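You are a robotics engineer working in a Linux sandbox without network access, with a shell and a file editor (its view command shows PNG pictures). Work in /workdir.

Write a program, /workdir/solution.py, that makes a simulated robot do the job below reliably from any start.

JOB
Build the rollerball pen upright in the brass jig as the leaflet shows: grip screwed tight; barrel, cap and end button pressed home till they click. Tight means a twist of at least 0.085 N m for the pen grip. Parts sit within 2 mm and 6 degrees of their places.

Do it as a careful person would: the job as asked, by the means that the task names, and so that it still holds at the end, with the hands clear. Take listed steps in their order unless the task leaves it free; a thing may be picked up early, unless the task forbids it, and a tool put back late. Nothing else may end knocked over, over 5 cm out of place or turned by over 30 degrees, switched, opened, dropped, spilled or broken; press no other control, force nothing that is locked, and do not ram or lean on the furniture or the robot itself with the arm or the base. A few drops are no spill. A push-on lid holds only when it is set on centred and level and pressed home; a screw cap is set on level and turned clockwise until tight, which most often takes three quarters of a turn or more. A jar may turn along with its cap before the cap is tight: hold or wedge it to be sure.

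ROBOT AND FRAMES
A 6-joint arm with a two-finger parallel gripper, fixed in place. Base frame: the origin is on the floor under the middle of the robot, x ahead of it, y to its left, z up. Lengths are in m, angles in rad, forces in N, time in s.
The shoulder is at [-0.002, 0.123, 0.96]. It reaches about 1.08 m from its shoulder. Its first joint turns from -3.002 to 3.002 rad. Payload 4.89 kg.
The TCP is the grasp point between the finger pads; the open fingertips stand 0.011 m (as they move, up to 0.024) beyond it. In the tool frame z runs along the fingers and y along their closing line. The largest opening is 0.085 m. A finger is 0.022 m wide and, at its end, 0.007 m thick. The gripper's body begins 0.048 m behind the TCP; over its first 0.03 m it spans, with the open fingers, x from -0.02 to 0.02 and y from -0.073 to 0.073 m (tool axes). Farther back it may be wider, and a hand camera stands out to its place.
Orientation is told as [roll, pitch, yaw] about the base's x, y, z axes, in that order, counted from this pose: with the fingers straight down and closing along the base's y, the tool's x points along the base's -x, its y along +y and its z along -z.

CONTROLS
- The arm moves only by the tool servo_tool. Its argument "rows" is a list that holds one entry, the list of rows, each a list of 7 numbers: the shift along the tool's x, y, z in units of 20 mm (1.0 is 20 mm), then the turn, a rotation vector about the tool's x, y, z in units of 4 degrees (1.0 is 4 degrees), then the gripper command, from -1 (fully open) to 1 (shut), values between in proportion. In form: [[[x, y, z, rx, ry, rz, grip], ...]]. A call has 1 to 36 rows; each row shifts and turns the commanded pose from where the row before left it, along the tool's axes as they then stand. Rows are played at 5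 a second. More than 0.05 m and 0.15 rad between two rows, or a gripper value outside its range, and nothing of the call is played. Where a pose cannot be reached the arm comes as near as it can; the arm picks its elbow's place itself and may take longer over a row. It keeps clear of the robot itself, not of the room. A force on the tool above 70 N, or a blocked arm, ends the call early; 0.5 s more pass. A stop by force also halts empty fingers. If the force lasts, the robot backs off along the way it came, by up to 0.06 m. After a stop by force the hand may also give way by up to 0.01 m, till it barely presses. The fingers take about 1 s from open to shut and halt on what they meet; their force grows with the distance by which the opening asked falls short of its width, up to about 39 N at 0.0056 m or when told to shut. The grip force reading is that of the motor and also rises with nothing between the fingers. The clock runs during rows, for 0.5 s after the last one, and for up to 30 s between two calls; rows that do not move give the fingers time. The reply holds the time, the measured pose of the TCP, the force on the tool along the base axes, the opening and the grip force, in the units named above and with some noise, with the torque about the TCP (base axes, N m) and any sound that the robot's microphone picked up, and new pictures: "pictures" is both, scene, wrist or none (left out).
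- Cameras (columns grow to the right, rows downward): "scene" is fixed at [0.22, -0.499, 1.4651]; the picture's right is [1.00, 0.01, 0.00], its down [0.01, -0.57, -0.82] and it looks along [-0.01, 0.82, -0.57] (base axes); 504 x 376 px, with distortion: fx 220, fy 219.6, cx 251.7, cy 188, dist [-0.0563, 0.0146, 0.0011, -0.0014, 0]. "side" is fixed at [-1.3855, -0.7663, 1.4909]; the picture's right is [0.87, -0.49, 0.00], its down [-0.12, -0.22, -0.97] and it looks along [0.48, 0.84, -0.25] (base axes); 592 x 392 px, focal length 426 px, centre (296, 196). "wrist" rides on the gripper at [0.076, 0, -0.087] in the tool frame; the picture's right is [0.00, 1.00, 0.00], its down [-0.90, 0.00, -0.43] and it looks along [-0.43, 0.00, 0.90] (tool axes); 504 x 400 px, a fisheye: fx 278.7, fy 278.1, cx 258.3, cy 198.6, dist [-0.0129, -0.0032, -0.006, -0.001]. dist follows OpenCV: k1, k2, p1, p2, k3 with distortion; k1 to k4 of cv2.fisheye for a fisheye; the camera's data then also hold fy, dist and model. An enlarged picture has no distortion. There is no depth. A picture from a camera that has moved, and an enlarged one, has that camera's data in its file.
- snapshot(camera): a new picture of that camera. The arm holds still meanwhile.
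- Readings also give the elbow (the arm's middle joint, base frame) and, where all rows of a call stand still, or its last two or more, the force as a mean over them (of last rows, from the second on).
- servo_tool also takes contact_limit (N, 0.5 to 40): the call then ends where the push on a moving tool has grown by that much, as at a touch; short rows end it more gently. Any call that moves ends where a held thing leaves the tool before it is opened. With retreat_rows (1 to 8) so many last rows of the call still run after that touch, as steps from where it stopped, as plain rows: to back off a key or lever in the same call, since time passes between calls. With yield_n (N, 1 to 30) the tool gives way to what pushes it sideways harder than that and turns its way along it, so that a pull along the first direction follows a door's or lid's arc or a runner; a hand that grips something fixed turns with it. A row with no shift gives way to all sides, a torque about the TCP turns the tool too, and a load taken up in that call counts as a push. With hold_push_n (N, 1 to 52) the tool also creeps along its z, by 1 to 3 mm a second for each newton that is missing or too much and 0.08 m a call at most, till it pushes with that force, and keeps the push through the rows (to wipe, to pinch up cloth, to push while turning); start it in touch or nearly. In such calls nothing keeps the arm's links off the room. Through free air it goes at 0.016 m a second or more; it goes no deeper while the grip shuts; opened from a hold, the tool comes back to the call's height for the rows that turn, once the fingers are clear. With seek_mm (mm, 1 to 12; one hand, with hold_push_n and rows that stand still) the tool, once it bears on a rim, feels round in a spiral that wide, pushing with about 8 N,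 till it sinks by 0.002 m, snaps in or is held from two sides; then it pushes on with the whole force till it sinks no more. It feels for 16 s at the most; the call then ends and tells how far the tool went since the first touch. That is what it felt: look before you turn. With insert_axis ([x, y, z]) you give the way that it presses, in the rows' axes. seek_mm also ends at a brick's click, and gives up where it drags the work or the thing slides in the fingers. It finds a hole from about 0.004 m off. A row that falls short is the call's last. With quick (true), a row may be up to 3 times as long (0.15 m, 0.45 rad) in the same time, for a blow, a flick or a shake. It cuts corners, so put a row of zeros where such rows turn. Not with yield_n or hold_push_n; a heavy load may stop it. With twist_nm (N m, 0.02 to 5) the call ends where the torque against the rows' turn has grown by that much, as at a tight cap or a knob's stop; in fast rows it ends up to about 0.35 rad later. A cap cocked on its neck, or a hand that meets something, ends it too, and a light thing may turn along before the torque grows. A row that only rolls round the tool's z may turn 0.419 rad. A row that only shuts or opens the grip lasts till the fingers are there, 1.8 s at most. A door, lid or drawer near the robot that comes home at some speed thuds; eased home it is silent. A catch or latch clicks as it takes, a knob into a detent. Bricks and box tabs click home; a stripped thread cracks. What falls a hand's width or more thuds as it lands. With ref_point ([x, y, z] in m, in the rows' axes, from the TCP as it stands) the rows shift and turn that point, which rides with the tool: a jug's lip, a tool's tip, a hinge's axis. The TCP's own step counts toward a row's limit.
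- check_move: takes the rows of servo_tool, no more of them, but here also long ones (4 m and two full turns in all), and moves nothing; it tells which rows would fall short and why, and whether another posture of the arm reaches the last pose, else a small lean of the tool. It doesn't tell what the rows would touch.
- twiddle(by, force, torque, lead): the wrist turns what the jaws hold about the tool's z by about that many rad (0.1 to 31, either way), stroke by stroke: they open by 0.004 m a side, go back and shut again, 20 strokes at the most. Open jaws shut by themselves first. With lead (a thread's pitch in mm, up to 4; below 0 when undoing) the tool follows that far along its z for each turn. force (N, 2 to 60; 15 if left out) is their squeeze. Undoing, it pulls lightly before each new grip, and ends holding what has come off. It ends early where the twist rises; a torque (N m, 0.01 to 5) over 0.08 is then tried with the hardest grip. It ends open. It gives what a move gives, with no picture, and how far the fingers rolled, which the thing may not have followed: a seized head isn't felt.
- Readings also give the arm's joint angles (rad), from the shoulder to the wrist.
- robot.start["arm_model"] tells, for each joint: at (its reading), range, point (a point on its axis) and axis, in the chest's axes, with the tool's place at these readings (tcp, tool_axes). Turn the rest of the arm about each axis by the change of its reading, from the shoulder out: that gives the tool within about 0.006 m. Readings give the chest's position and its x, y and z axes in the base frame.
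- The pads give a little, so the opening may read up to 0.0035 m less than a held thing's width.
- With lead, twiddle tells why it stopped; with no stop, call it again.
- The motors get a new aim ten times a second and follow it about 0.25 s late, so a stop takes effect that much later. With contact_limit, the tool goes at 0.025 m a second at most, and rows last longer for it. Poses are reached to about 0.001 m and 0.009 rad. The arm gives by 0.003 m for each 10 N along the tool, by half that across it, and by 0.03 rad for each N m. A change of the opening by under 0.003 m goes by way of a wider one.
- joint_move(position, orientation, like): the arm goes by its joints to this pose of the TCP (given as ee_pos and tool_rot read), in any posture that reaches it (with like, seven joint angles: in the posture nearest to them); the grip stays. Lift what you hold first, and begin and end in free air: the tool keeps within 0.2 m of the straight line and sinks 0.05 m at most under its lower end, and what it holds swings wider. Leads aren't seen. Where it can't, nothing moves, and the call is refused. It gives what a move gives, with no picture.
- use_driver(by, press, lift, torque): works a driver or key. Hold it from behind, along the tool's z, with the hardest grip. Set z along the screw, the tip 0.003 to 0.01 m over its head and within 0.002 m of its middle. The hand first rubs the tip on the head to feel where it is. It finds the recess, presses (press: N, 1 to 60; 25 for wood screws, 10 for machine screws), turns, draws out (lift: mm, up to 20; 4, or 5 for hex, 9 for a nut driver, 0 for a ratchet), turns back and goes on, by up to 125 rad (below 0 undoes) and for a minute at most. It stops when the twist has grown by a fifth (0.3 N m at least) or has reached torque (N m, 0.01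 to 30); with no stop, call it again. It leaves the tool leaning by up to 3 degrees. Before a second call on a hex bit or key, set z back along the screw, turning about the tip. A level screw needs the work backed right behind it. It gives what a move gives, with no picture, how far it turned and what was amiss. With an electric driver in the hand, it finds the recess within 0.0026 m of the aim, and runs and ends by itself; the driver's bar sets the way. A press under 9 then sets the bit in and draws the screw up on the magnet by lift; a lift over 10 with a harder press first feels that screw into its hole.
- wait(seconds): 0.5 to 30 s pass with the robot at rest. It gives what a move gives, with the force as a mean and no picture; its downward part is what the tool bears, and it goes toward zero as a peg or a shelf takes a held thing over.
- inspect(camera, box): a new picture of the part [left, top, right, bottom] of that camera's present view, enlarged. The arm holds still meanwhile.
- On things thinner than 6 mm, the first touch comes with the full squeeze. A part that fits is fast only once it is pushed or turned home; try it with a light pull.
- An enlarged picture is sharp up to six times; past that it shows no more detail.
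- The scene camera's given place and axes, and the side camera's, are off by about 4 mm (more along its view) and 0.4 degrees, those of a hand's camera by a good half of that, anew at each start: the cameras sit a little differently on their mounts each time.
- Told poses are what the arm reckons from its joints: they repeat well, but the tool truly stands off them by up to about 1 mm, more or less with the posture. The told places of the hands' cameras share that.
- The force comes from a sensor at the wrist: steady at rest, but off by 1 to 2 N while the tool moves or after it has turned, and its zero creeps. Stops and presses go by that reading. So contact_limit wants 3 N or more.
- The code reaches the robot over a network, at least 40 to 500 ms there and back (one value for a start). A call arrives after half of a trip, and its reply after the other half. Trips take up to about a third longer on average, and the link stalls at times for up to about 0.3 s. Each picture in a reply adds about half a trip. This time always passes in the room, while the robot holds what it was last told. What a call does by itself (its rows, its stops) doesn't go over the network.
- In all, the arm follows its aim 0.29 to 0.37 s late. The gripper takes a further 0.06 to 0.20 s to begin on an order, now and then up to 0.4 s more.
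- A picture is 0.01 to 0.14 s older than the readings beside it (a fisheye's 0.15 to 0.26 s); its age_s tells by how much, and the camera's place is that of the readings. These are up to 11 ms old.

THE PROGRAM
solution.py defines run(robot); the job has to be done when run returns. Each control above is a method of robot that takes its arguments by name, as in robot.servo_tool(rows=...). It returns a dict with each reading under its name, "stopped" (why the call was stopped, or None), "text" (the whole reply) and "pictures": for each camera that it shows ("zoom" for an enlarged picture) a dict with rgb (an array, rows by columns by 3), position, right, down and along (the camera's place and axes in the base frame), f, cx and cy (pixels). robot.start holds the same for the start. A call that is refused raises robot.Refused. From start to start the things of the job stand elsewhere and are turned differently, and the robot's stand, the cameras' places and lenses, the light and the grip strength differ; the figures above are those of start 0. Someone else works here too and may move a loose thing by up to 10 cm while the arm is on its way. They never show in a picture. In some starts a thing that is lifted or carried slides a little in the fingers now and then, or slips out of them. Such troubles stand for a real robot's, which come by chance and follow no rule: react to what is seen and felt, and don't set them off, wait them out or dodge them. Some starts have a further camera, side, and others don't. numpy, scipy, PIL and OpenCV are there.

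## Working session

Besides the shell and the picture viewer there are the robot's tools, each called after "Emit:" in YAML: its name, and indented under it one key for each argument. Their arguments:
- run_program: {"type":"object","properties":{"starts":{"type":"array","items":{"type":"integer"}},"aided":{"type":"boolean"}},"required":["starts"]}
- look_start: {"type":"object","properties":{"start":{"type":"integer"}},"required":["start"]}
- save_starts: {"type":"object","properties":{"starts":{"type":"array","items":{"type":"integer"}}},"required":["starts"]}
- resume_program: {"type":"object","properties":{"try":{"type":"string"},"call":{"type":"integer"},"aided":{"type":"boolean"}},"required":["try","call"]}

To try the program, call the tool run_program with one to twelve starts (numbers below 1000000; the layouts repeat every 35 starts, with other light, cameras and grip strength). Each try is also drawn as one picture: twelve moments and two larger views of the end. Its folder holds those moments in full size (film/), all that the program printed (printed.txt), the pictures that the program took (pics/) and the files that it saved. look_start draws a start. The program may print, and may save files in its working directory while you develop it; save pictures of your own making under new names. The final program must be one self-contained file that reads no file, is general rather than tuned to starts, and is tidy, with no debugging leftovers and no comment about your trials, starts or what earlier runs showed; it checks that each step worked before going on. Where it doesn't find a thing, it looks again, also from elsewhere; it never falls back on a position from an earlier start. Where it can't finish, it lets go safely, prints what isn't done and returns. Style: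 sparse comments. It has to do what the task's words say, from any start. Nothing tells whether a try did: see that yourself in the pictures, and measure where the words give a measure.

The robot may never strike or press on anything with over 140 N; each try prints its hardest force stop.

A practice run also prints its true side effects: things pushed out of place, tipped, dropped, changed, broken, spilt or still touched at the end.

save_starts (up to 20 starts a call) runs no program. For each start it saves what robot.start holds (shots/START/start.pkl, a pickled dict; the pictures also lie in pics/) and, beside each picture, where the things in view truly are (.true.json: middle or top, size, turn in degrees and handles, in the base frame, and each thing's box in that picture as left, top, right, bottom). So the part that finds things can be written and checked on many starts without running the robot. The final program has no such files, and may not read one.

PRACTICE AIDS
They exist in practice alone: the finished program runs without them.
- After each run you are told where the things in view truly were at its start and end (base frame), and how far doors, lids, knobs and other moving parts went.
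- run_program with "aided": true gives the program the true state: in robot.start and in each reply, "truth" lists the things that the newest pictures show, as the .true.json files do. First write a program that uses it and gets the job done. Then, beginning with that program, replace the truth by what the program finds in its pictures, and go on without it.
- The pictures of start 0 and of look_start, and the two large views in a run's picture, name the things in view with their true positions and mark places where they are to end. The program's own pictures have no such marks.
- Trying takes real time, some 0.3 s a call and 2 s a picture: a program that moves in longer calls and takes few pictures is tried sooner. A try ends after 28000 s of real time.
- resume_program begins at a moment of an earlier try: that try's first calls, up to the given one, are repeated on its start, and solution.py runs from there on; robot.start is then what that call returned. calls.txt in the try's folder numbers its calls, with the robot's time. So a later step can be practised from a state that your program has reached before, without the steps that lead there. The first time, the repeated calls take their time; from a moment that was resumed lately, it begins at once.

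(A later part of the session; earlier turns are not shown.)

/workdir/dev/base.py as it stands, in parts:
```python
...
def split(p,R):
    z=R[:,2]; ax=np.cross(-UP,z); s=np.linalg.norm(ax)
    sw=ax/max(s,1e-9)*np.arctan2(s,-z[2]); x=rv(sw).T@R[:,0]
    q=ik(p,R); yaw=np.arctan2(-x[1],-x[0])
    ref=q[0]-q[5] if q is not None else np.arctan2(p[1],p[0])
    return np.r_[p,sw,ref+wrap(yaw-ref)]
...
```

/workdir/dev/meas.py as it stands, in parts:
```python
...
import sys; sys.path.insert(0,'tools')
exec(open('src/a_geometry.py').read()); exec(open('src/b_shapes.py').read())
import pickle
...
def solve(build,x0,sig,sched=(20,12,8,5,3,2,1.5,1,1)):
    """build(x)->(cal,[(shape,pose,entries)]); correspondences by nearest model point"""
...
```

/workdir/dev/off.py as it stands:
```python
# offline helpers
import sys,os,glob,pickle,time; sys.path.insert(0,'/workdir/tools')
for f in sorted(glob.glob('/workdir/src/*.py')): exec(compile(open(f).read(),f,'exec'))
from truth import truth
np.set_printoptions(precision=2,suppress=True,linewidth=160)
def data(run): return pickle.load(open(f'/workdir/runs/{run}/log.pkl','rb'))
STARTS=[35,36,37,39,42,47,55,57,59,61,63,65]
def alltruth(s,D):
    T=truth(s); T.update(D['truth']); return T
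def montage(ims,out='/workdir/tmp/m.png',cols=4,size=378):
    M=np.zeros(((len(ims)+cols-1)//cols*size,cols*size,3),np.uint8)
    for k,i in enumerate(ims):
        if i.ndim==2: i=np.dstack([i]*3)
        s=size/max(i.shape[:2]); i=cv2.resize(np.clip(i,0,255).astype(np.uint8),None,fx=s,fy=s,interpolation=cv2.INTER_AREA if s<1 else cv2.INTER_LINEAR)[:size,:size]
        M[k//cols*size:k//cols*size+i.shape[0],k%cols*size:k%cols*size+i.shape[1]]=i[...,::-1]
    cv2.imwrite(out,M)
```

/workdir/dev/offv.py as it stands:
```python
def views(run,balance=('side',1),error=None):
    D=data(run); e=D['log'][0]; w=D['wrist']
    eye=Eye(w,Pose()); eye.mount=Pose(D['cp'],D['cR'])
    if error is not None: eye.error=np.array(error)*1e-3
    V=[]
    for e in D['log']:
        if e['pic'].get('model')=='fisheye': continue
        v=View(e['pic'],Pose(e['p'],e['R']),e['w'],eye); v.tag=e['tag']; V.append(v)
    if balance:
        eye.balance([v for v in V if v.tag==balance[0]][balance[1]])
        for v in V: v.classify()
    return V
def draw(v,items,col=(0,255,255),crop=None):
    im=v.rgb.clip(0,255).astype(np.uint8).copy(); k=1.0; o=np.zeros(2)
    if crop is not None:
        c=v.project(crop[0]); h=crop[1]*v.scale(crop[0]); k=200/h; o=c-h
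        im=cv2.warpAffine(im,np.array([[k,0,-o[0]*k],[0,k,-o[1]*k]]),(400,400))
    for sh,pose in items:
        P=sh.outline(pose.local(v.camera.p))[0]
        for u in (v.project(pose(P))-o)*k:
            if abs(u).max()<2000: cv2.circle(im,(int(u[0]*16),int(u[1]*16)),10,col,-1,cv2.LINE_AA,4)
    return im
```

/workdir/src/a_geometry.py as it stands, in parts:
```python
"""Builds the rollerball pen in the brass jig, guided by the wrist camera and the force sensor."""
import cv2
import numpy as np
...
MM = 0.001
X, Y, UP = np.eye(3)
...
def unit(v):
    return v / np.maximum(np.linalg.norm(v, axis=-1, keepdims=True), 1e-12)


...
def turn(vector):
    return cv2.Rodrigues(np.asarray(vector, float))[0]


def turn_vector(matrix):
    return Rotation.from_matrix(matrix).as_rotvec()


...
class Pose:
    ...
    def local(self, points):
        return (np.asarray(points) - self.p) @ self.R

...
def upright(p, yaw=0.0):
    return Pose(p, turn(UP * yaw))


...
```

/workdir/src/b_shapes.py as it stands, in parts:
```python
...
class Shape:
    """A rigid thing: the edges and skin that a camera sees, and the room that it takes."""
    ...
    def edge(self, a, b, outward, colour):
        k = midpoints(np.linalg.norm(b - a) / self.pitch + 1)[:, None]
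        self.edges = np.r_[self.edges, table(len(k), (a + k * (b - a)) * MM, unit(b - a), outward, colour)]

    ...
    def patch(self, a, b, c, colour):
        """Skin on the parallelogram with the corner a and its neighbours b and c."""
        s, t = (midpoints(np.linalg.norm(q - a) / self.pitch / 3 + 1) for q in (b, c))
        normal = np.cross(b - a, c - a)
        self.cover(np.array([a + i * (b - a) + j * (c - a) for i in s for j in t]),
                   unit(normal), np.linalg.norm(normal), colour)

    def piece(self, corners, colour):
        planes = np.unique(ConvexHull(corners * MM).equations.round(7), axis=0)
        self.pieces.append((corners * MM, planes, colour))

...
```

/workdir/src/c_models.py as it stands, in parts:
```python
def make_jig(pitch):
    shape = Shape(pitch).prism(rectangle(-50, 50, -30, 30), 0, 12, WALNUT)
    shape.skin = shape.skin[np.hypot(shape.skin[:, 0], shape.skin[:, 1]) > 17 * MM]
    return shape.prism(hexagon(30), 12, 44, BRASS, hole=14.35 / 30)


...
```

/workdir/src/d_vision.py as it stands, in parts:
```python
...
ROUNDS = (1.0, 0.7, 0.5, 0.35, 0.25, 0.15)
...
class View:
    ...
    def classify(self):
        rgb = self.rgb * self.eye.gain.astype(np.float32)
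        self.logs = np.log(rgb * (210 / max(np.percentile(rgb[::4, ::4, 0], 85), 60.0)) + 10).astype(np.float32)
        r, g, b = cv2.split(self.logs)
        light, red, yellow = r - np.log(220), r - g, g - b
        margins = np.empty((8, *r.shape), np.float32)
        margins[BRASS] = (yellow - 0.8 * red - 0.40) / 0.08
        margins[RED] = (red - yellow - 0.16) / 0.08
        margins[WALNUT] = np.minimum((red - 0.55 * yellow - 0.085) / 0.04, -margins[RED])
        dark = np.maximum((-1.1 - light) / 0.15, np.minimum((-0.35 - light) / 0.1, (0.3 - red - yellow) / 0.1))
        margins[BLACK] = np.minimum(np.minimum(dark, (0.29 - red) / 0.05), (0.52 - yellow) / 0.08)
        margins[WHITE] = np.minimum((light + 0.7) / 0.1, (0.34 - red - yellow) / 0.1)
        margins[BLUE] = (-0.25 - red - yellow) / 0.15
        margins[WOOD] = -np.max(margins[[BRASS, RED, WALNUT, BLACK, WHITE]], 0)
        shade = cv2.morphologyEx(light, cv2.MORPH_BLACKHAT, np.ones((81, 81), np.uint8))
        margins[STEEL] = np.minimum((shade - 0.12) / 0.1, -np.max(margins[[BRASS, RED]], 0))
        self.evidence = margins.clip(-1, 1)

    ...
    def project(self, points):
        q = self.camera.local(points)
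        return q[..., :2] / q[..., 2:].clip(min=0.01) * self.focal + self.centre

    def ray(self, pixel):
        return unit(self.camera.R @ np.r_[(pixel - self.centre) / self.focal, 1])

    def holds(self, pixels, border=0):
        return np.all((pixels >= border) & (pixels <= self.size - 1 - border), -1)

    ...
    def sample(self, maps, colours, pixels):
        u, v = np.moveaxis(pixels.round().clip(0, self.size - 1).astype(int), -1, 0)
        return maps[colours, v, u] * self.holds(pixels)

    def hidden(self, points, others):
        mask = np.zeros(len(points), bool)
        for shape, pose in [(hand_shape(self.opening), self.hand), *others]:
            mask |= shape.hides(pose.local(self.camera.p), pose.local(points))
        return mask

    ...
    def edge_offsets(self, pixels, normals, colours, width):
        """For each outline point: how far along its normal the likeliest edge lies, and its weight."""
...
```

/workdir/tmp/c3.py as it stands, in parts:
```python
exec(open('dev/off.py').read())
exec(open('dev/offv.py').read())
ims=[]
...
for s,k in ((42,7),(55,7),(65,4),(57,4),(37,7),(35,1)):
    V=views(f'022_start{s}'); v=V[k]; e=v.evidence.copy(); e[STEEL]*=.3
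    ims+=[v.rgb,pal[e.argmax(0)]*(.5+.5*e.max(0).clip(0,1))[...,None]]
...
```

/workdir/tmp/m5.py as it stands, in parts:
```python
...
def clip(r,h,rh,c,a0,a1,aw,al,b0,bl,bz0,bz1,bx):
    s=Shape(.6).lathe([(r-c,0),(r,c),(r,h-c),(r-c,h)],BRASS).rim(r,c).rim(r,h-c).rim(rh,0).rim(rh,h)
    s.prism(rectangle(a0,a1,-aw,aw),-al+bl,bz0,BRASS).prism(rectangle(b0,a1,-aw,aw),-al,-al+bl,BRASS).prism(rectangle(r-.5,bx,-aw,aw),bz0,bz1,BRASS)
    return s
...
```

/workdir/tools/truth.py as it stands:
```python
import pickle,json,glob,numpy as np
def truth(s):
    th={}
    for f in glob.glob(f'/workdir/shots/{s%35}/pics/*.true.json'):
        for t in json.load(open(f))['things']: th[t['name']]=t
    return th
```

View /workdir/tmp/m.png

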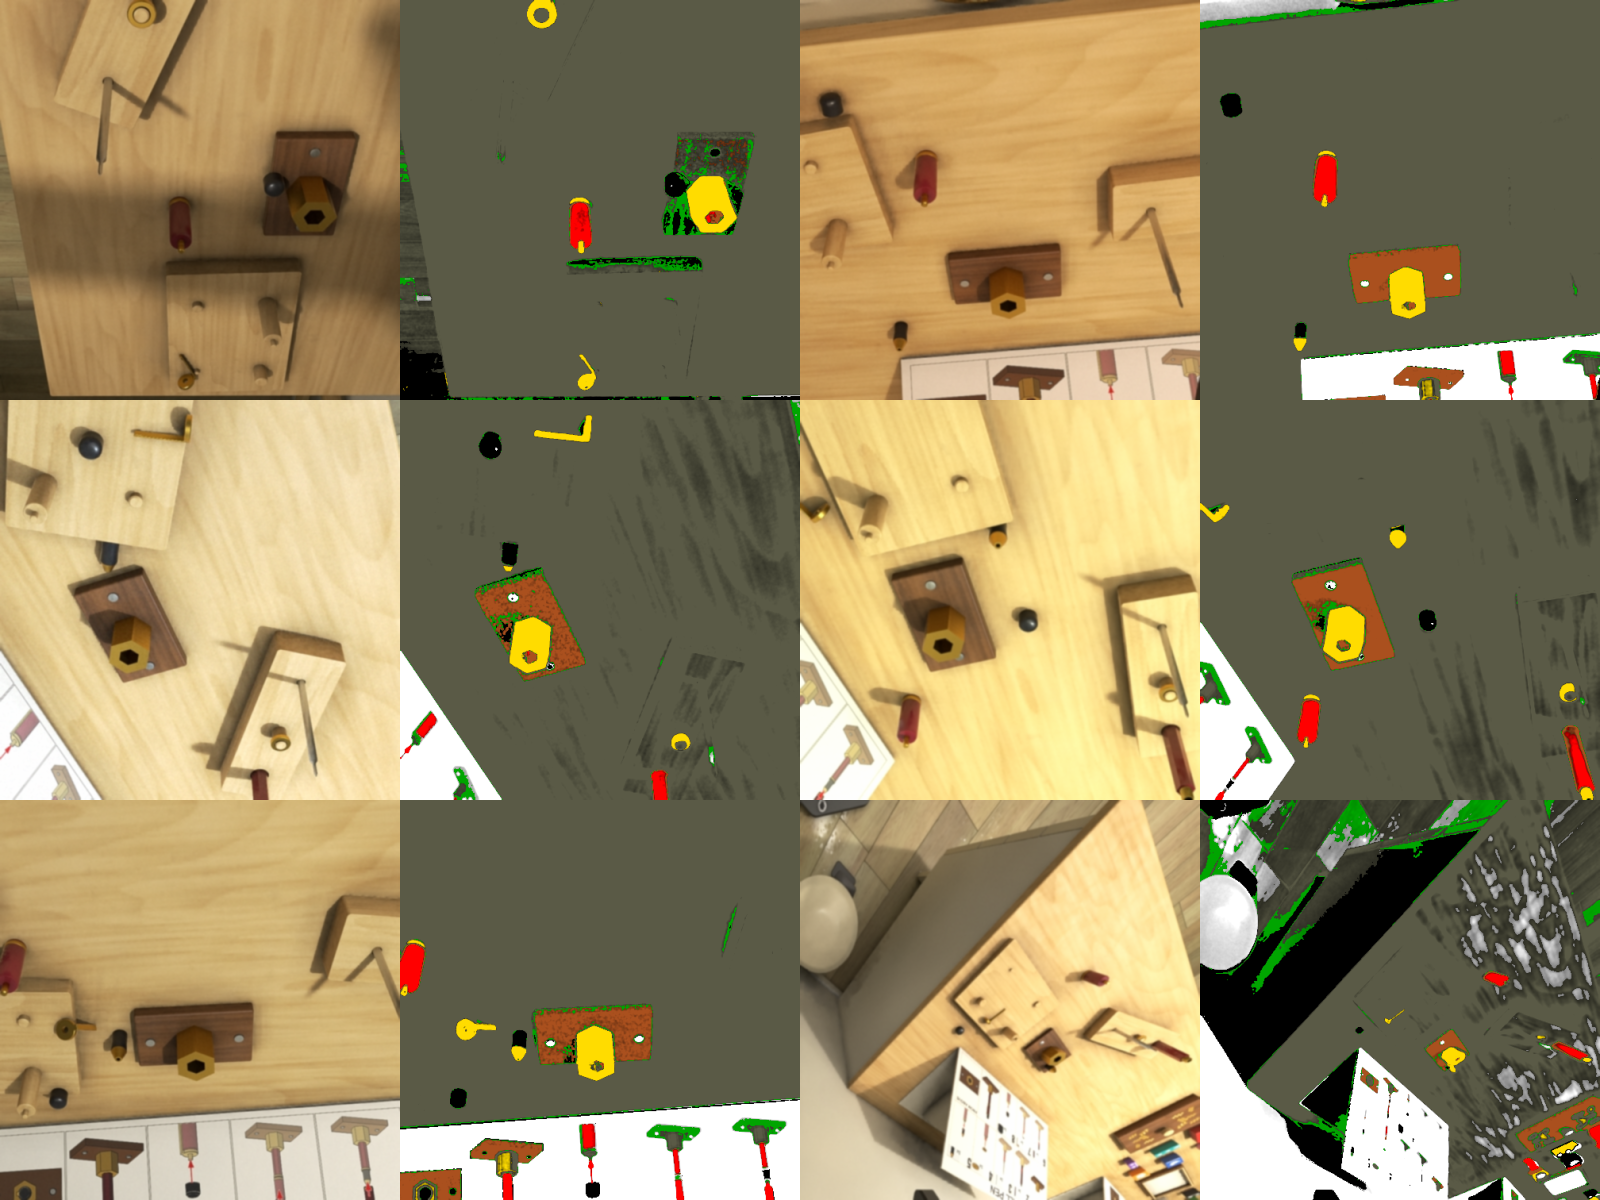

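```bash
cd /workdir; python3 - <<'EOF'
s=open('src/d_vision.py').read()
s=s.replace('''        margins[WALNUT] = np.minimum((red - 0.55 * yellow - 0.085) / 0.04, -margins[RED])
''','''        brown = (red - 0.55 * yellow - 0.06) / 0.04
        margins[WALNUT] = np.minimum(brown, -margins[RED])
''').replace("np.minimum(np.minimum(dark, (0.29 - red) / 0.05), (0.52 - yellow) / 0.08)","np.minimum(np.minimum(dark, 0.3 - brown), (0.52 - yellow) / 0.08)")
s+='''

def agreement(shape, places, turns, views, maps):
    """For many poses: the area on which the views show the shape's colours, less the area on which they don't."""
    points = shape.skin[:, :3] @ turns.transpose(0, 2, 1) + places[:, None]
    score, area = np.zeros(len(places)), np.zeros(len(places))
    for view, evidence in zip(views, maps):
        if view.holds(view.project(places), -0.1 * view.scale(places[0])).any():
            sight = np.einsum("hi,hij->hj", unit(view.camera.p - places), turns)
            pixels = view.project(points)
            facing = (sight @ shape.skin[:, 3:6].T).clip(min=0) * shape.skin[:, 6] * view.holds(pixels)
            score += np.sum(facing * view.sample(evidence, shape.skin[:, 7].astype(int), pixels), 1)
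            area += facing.sum(1)
    return score, area


def climb(shape, pose, views, maps, spread, axes=np.eye(3), count=120):
    """Improves the colour agreement by random steps within the spread (3 shifts, 3 turns, along the axes)."""
    chance = np.random.default_rng(0)
    middle = shape.skin[:, :3].mean(0)
    for size in ROUNDS:
        steps = chance.normal(size=(count, 6)) * spread * size * (chance.random((count, 6)) < 0.6)
        steps[0] = 0
        turns = Rotation.from_rotvec(steps[:, 3:] @ axes.T).as_matrix() @ pose.R
        places = pose(middle) + steps[:, :3] @ axes.T - turns @ middle
        score = agreement(shape, places, turns, views, maps)[0]
        pose = Pose(places[score.argmax()], turns[score.argmax()])
    return pose, score.max()


def refine(shape, pose, views, spread, others=(), reach=1.5 * MM, axes=np.eye(3), prior=None, pivot=(0, 0, 0),
           calibrate=False):
    """Fits the shape's outline to the edges in the views; gives the pose and the share of the outline found."""
    prior, eye = prior or pose, views[0].eye
    spread = np.r_[spread, [2 * MM] * 3, [0.004] * 3] * np.r_[np.ones(6), np.full(6, calibrate)] + 1e-7
    support = 0.0
    for index, size in enumerate((1, 1, 0.7, 0.5, 0.35, 0.25, 0.15, 0, 0)):
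        if index % 3 == 0:
            outlines = []
            for view in views:
                outline = shape.outline(pose.local(view.camera.p))
                seen = view.holds(view.project(pose(outline[0])), 3)
                seen[seen] = ~view.hidden(pose(outline[0][seen]), others)
                if seen.sum() > 5:
                    outlines.append((view, *(a[seen] for a in outline)))
            if not outlines:
                return pose, 0.0
        off = np.r_[(pose(pivot) - prior(pivot)) @ axes, turn_vector(pose.R @ prior.R.T) @ axes, eye.error]
        matrix, vector, found = np.diag(spread ** -2), -off / spread ** 2, []
        for view, points, across, colours in outlines:
            points, camera = pose(points), view.camera
            pixels = view.project(points)
            normals = unit(view.project(points + 1e-4 * across @ pose.R.T) - pixels)
            scale = view.scale(points.mean(0))
            width = max(1.3, scale * max(0.25 * MM, reach * size))
            offsets, weights = view.edge_offsets(pixels, normals, colours, width)
            q = camera.local(points)
            pull = np.c_[normals, -np.sum(normals * q[:, :2], 1) / q[:, 2]] * view.focal / q[:, 2:] @ camera.R.T
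            rows = np.c_[pull @ axes, np.cross(points - pose(pivot), pull) @ axes,
                         -pull @ view.hand.R, -np.cross(points - camera.p, pull) @ view.hand.R]
            trust = weights * min(1, 150 / len(points)) / width ** 2
            matrix, vector = matrix + rows.T @ (rows * trust[:, None]), vector + rows.T @ (trust * offsets)
            found.append(weights)
        step = np.linalg.solve(matrix, vector)
        R = turn(axes @ step[3:6]) @ pose.R
        pose = Pose(pose(pivot) + axes @ step[:3] - R @ pivot, R)
        eye.error = eye.error + step[6:] * calibrate
        support = np.concatenate(found).mean()
    return pose, support
'''
open('src/d_vision.py','w').write(s)
s=open('src/c_models.py').read()
s+='''

def tip_length(opening):
    """How far the fingertips stand beyond the TCP."""
    return np.sqrt((57.1 * MM) ** 2 - (opening / 2 - 4.9 * MM) ** 2) - 32 * MM


def finger_boxes(opening):
    """Pad, back and knuckle of one finger: half width, y range, z range (mm)."""
    y, z = opening / 2 / MM, tip_length(opening) / MM
    return [(11, y, y + 7.5, z - 38, z), (7.5, y + 7, y + 14, z - 38, z - 6), (14.5, y + 2, y + 31, z - 52, z - 37)]


@functools.cache
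def fingers(opening_mm):
    shape = Shape()
    for x, y0, y1, z0, z1 in finger_boxes(opening_mm * MM):
        for side in (-1, 1):
            shape.piece(np.array(list(itertools.product((-x, x), (side * y0, side * y1), (z0, z1)))), WHITE)
    return shape


def hand_shape(opening):
    return fingers(round(opening / MM * 2) / 2)
'''
open('src/c_models.py','w').write(s)
s=open('src/a_geometry.py').read()
s=s.replace("import cv2","import functools\nimport itertools\n\nimport cv2")
open('src/a_geometry.py','w').write(s)
EOF
cat > tmp/j1.py <<'EOF'
exec(open('dev/off.py').read()); exec(open('dev/offv.py').read())
JIG=make_jig(1.5); ROUGH=make_jig(3)
for a,b,c in (((-65,-45),(65,-45),(-65,-33)),((-65,33),(65,33),(-65,45)),((-65,-30),(-53,-30),(-65,30)),((53,-30),(65,-30),(53,30))): ROUGH.patch(*(np.r_[q,0.] for q in(a,b,c)),WOOD)
def jig_hints(v):
    brass,wal=(cv2.GaussianBlur(v.evidence[c].clip(min=0),(0,0),s*v.focal/.7) for c,s in((BRASS,.008),(WALNUT,.025)))
    m=np.minimum(brass,2*wal); pk=np.argwhere((m==cv2.dilate(m,np.ones((31,31))))&(m>.1))
    return sorted([(m[y,x],x,y) for y,x in pk],reverse=True)
def jig_along(V,origin,ray):
    places=np.array([origin+ray*(z-origin[2])/ray[2]-UP*.03 for z in np.arange(.7,1.15,.025)]); turns=np.array([turn(UP*a) for a in np.arange(18)*np.pi/18])
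    P=np.repeat(places,18,0); T=np.tile(turns,(len(places),1,1)); maps=[v.evidence for v in V]
    sc,ar=agreement(ROUGH,P,T,V,maps); k=(sc/(ar+1e-3)).argmax()
    pose,_=climb(ROUGH,Pose(P[k],T[k]),V,maps,np.array([.005,.005,.005,0,0,.1]))
    pose,sup=refine(JIG,pose,V,[.05,.05,.05,0,0,.2],reach=.004)
    sc,ar=agreement(ROUGH,pose.p[None],pose.R[None],V,maps)
    return pose,sup,(sc/(ar+1e-9))[0]
ims=[]; out={}
for s in STARTS:
    V=views(f'022_start{s}',None); t=time.time(); res=[]
    for v in V[:2]:
        for m,x,y in jig_hints(v)[:4]:
            p,sup,ag=jig_along([v],v.camera.p,v.ray(np.array([x,y]))); res.append((round(float(m),2),round(sup,2),round(ag,2),p,v))
    res.sort(key=lambda r:-r[1]-r[2]); b=res[0]
    print(s,[tuple(map(float,r[:3])) for r in res[:4]],b[3].p*1e3,'t%.1f'%(time.time()-t))
    V=views(f'022_start{s}'); o=b[4].camera.p
    p,sup,ag=jig_along(V[2:],o,unit(b[3].p+UP*.03-o)); print('    ',p.p*1e3,np.degrees(p.yaw).round(1),sup.round(2),ag.round(2),'r',np.hypot(p.p[0]-.06,p.p[1]).round(3)); out[s]=(p.p,p.R)
    ims.append(draw(V[7],[(JIG,p)],crop=(p.p,.08)))
montage(ims,cols=6,size=260); pickle.dump(out,open('tmp/jigs.pkl','wb'))
EOF
python3 tmp/j1.py
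```

```text
35 [(0.81, 0.6, 0.57), (0.21, 0.26, 0.24), (0.35, 0.23, -0.03), (0.25, 0.26, -0.09)] [238.69 807.83 885.48] t0.2
     [240.81 797.01 897.15] 90.1 0.58 0.69 r 0.817
36 [(0.84, 0.76, 0.69), (0.17, 0.33, -0.01), (0.43, 0.28, 0.0), (0.3, 0.17, -0.0)] [734.04 250.48 893.83] t0.2
     [732.66 248.56 898.1 ] 44.6 0.57 0.69 r 0.717
37 [(0.22, 0.5, 0.48), (0.59, 0.39, 0.22)] [907.17 352.12 691.95] t0.1
     [768.92 288.48 893.09] 44.9 0.6 0.65 r 0.765
39 [(0.24, 0.22, 0.01), (0.17, 0.24, -0.11), (0.17, 0.23, -0.1), (0.15, 0.17, -0.04)] [723.94 435.46 587.46] t0.2
     [627.59 287.75 904.2 ] 45.0 0.46 0.52 r 0.636
42 [(0.75, 0.76, 0.68), (0.55, 0.18, 0.49), (0.13, 0.34, -0.13), (0.16, 0.1, -0.04)] [ 742.86 -152.9   892.72] t0.3
     [ 741.61 -153.74  899.74] 90.6 0.43 0.39 r 0.699
47 [(0.79, 0.68, 0.64)] [664.81 320.59 887.5 ] t0.1
     [662.14 320.47 892.59] 45.1 0.6 0.73 r 0.682
55 [(0.93, 0.71, 0.73), (0.22, 0.34, 0.29), (0.46, 0.29, 0.26), (0.47, 0.25, 0.09)] [733.36 181.97 893.2 ] t0.2
     [731.1  179.34 895.88] 44.5 0.66 0.71 r 0.695
57 [(0.14, 0.22, -0.1), (0.15, 0.12, -0.24), (0.16, 0.1, -0.53), (0.11, 0.07, -0.52)] [911.49 380.   687.7 ] t0.2
     [825.48 364.22 792.29] 129.1 0.1 0.07 r 0.848
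59 [(0.65, 0.61, 0.51)] [816.77 299.19 820.62] t0.1
     [768.9  286.81 893.96] 44.9 0.58 0.68 r 0.765
61 [(0.7, 0.41, 0.2), (0.39, 0.27, -0.27), (0.25, 0.06, -0.2), (0.5, 0.1, -0.45)] [781.29 283.5  683.72] t0.2
     [627.97 286.55 901.06] 43.7 0.48 0.69 r 0.636
63 [(0.44, 0.33, 0.27), (0.25, 0.31, 0.25), (0.41, 0.25, 0.24), (0.72, 0.21, 0.24)] [1262.52 -179.85  877.95] t0.2
     [1220.53 -185.07  902.85] 89.2 0.19 0.37 r 1.175
65 [(0.71, 0.54, 0.46)] [775.45 249.05 827.63] t0.1
     [731.46 250.3  896.09] 44.9 0.5 0.67 r 0.717
```

View /workdir/tmp/m.png

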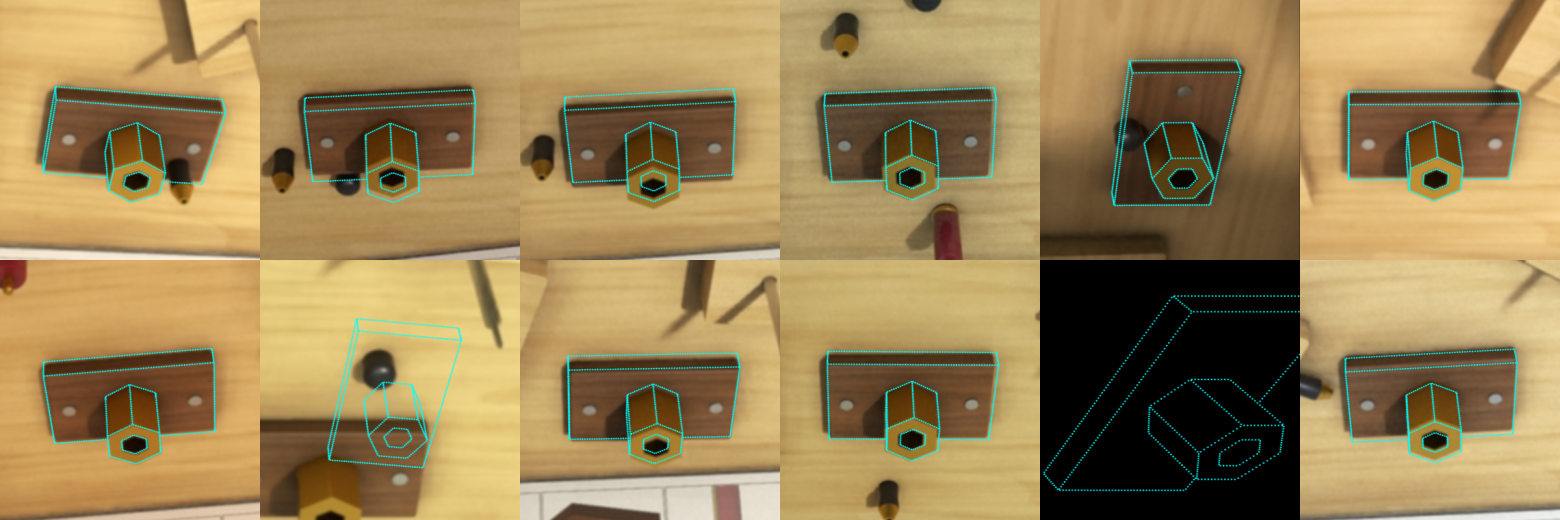

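```bash
cd /workdir; cat > tmp/j2.py <<'EOF'
exec(open('dev/off.py').read()); exec(open('dev/offv.py').read())
def jig_hints(v):
    r,g,b=cv2.split(v.logs); px=v.focal/.75
    def spot(a,s): return cv2.GaussianBlur(a,(0,0),s*px)-cv2.GaussianBlur(a,(0,0),4*s*px)
    brass=spot(g-b-.8*(r-g),.008); wal=spot(r-g-.3*(g-b),.02); dark=-spot(g,.02)
    m=np.cbrt(brass.clip(min=0)*wal.clip(min=0)*dark.clip(min=0)); pk=np.argwhere((m==cv2.dilate(m,np.ones((31,31))))&(m>.03))
    return [(m[y,x],v,np.array([x,y])) for y,x in pk]
J={0:(241,797),1:(732.6,248.5),2:(769,288),4:(627.6,287.7),7:(741.6,-153.7),12:(662,320.5),20:(731,179.3),22:(804,323),24:(769,287),26:(628,286.5),28:(770,-210),30:(731.5,250)}
for s in STARTS:
    V=views(f'022_start{s}',None); H=sorted(jig_hints(V[0])+jig_hints(V[1]),key=lambda h:-h[0])
    o=[]
    for m,v,u in H[:7]:
        d=v.ray(u); p=v.camera.p+d*(.93-v.camera.p[2])/d[2]; o.append('%.2f%s'%(m,'*' if np.linalg.norm(p[:2]*1e3-J[s%35])<45 else ''))
    print(s,len(H),*o)
EOF
python3 tmp/j2.py
```

```text
35 50 0.31* 0.15 0.15 0.13 0.11 0.10 0.10
36 53 0.31* 0.17 0.17 0.15 0.14 0.13 0.11
37 32 0.26* 0.16 0.15* 0.13 0.12 0.12 0.11
39 53 0.23* 0.16 0.14 0.13 0.12 0.12 0.12
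42 50 0.24* 0.17 0.14 0.13 0.13 0.13 0.13
47 36 0.25* 0.18 0.12 0.12 0.12 0.11 0.11
55 63 0.32* 0.15 0.14 0.13 0.13 0.11 0.11
57 46 0.26 0.18 0.14 0.14 0.13 0.11 0.10
59 40 0.26* 0.17 0.15 0.14 0.12 0.12 0.12
61 61 0.26* 0.24 0.21 0.19 0.17 0.16 0.16
63 46 0.27 0.19 0.14 0.13 0.13 0.12 0.11
65 40 0.25* 0.18 0.13 0.12 0.12 0.11 0.11
```

```bash
cd /workdir; cat > tmp/l1.py <<'EOF'
exec(open('dev/off.py').read()); exec(open('dev/offv.py').read())
def make_leaflet(pitch,y0=-96,z0=0,y1=55,z1=265):
    s=Shape(pitch); a,b,c,d=(np.array(q,float) for q in((-210,y0,z0),(210,y0,z0),(-210,y1,z1),(210,y1,z1)))
    s.edge(a,b,a-c,WHITE); s.edge(a,c,-X,WHITE); s.edge(b,d,X,WHITE); s.edge(c,d,c-a,WHITE); return s
ims=[]
for s,ks in ((36,(0,7)),(39,(0,7))):
    D=data(f'022_start{s}'); T=alltruth(s,D)['leaflet']; print(T); V=views(f'022_start{s}')
    for k in ks: ims.append(draw(V[k],[(make_leaflet(4),upright([*T['centre'][:2],.9],np.radians(T['yaw'])))]))
ims.append(cv2.resize(cv2.imread('shots/1/pics/000_scene.png')[150:300,150:300,::-1],(504,504),interpolation=cv2.INTER_CUBIC))
ims.append(cv2.resize(cv2.imread('shots/8/pics/000_scene.png')[80:260,180:360,::-1],(504,504),interpolation=cv2.INTER_CUBIC))
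montage(ims,cols=3,size=480)
EOF
python3 tmp/l1.py
```

```text
{'name': 'leaflet', 'centre': [0.871, 0.074, 1.033], 'size': [0.42, 0.193, 0.265], 'yaw': -129.0, 'tilt': 0, 'foot_top_z': [0.9, 1.165]}
{'name': 'leaflet', 'centre': [0.776, 0.116, 1.033], 'size': [0.42, 0.193, 0.265], 'yaw': -136.0, 'tilt': 0, 'foot_top_z': [0.9, 1.165]}
```

View /workdir/tmp/m.png

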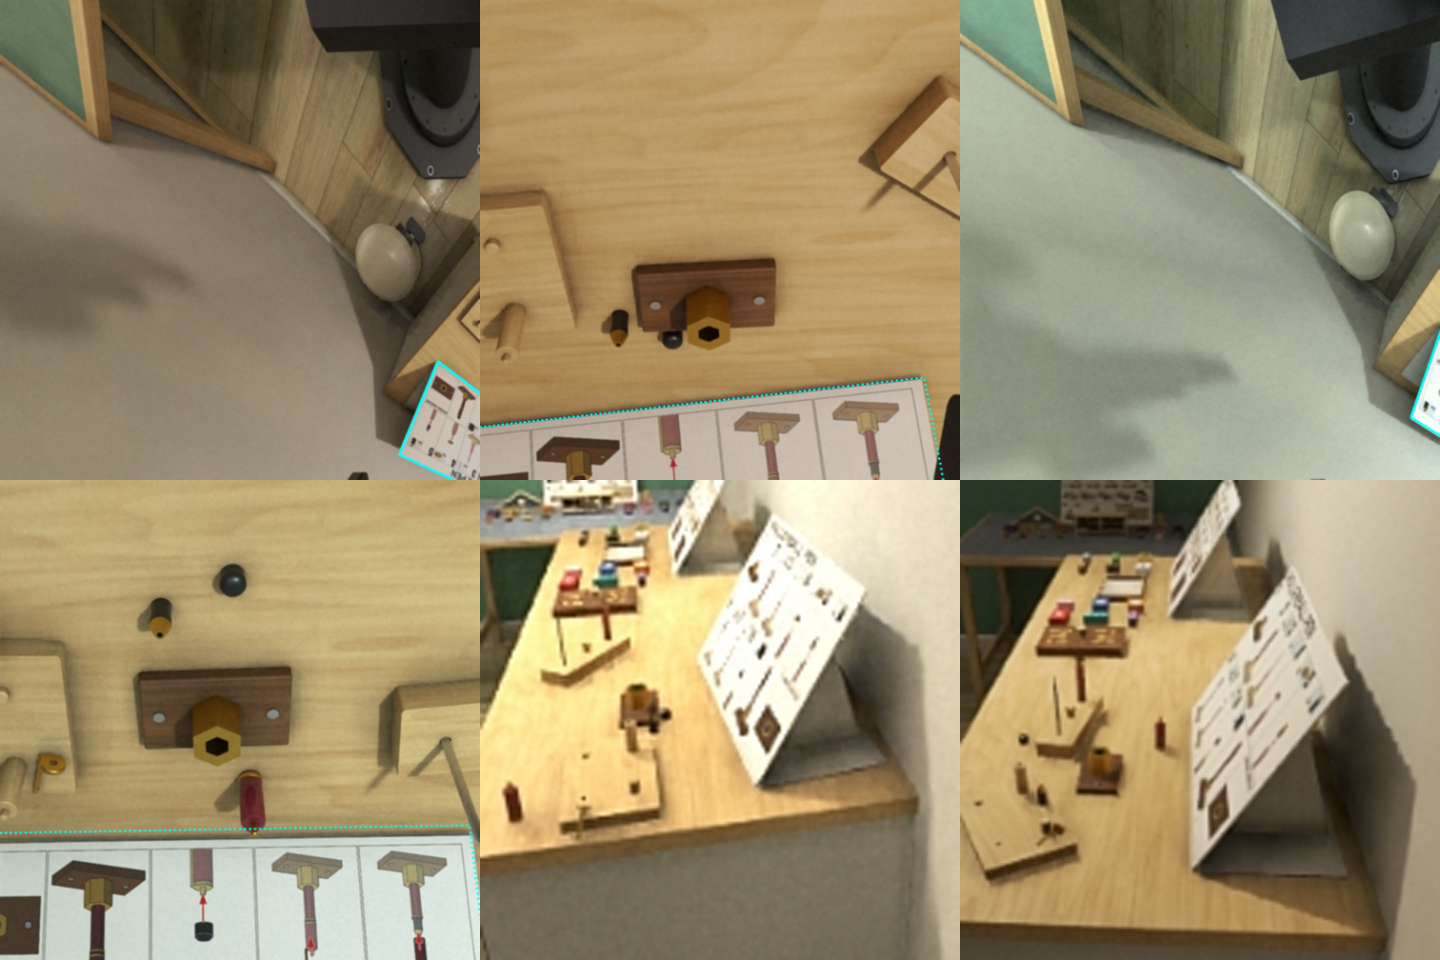

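```bash
cd /workdir; ls; ls src dev tmp tools runs | head -150; wc -l src/*.py dev/*.py
```

```text
dev
pics
runs
shots
solution.py
src
start0
tmp
tools
dev:
base.py
e1.py
e10.py
e11.py
e12.py
e13.py
e14.py
e2.py
e3.py
e4.py
e5.py
e6.py
e7.py
e8.py
e9.py
meas.py
off.py
offv.py

runs:
002_start1
004_start3
005_start3
006_start0
006_start28
006_start5
006_start7
007_start3
008_start3
009_start3
010_start3
011_start3
012_start3
013_start3
014_start3
015_start14
016_start3
017_start3
018_start3
019_start3
020_start3
022_start35
022_start36
022_start37
022_start39
022_start42
022_start47
022_start55
022_start57
022_start59
022_start61
022_start63
022_start65

src:
a_geometry.py
b_shapes.py
c_models.py
d_vision.py

tmp:
c1.py
c2.py
c3.py
h.py
j1.py
j2.py
jigs.pkl
l1.py
m.png
m1.py
m2.png
m2.py
m3.png
m3.py
m4.py
m5.py
t.py

tools:
last.sh
mont.py
summ.py
truth.py
   82 src/a_geometry.py
  133 src/b_shapes.py
   75 src/c_models.py
  207 src/d_vision.py
  134 dev/base.py
   24 dev/e1.py
   14 dev/e10.py
   15 dev/e11.py
   17 dev/e12.py
   14 dev/e13.py
   13 dev/e14.py
   16 dev/e2.py
   26 dev/e3.py
   24 dev/e4.py
   12 dev/e5.py
   13 dev/e6.py
   14 dev/e7.py
    6 dev/e8.py
   10 dev/e9.py
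   76 dev/meas.py
   16 dev/off.py
   22 dev/offv.py
  963 total
```

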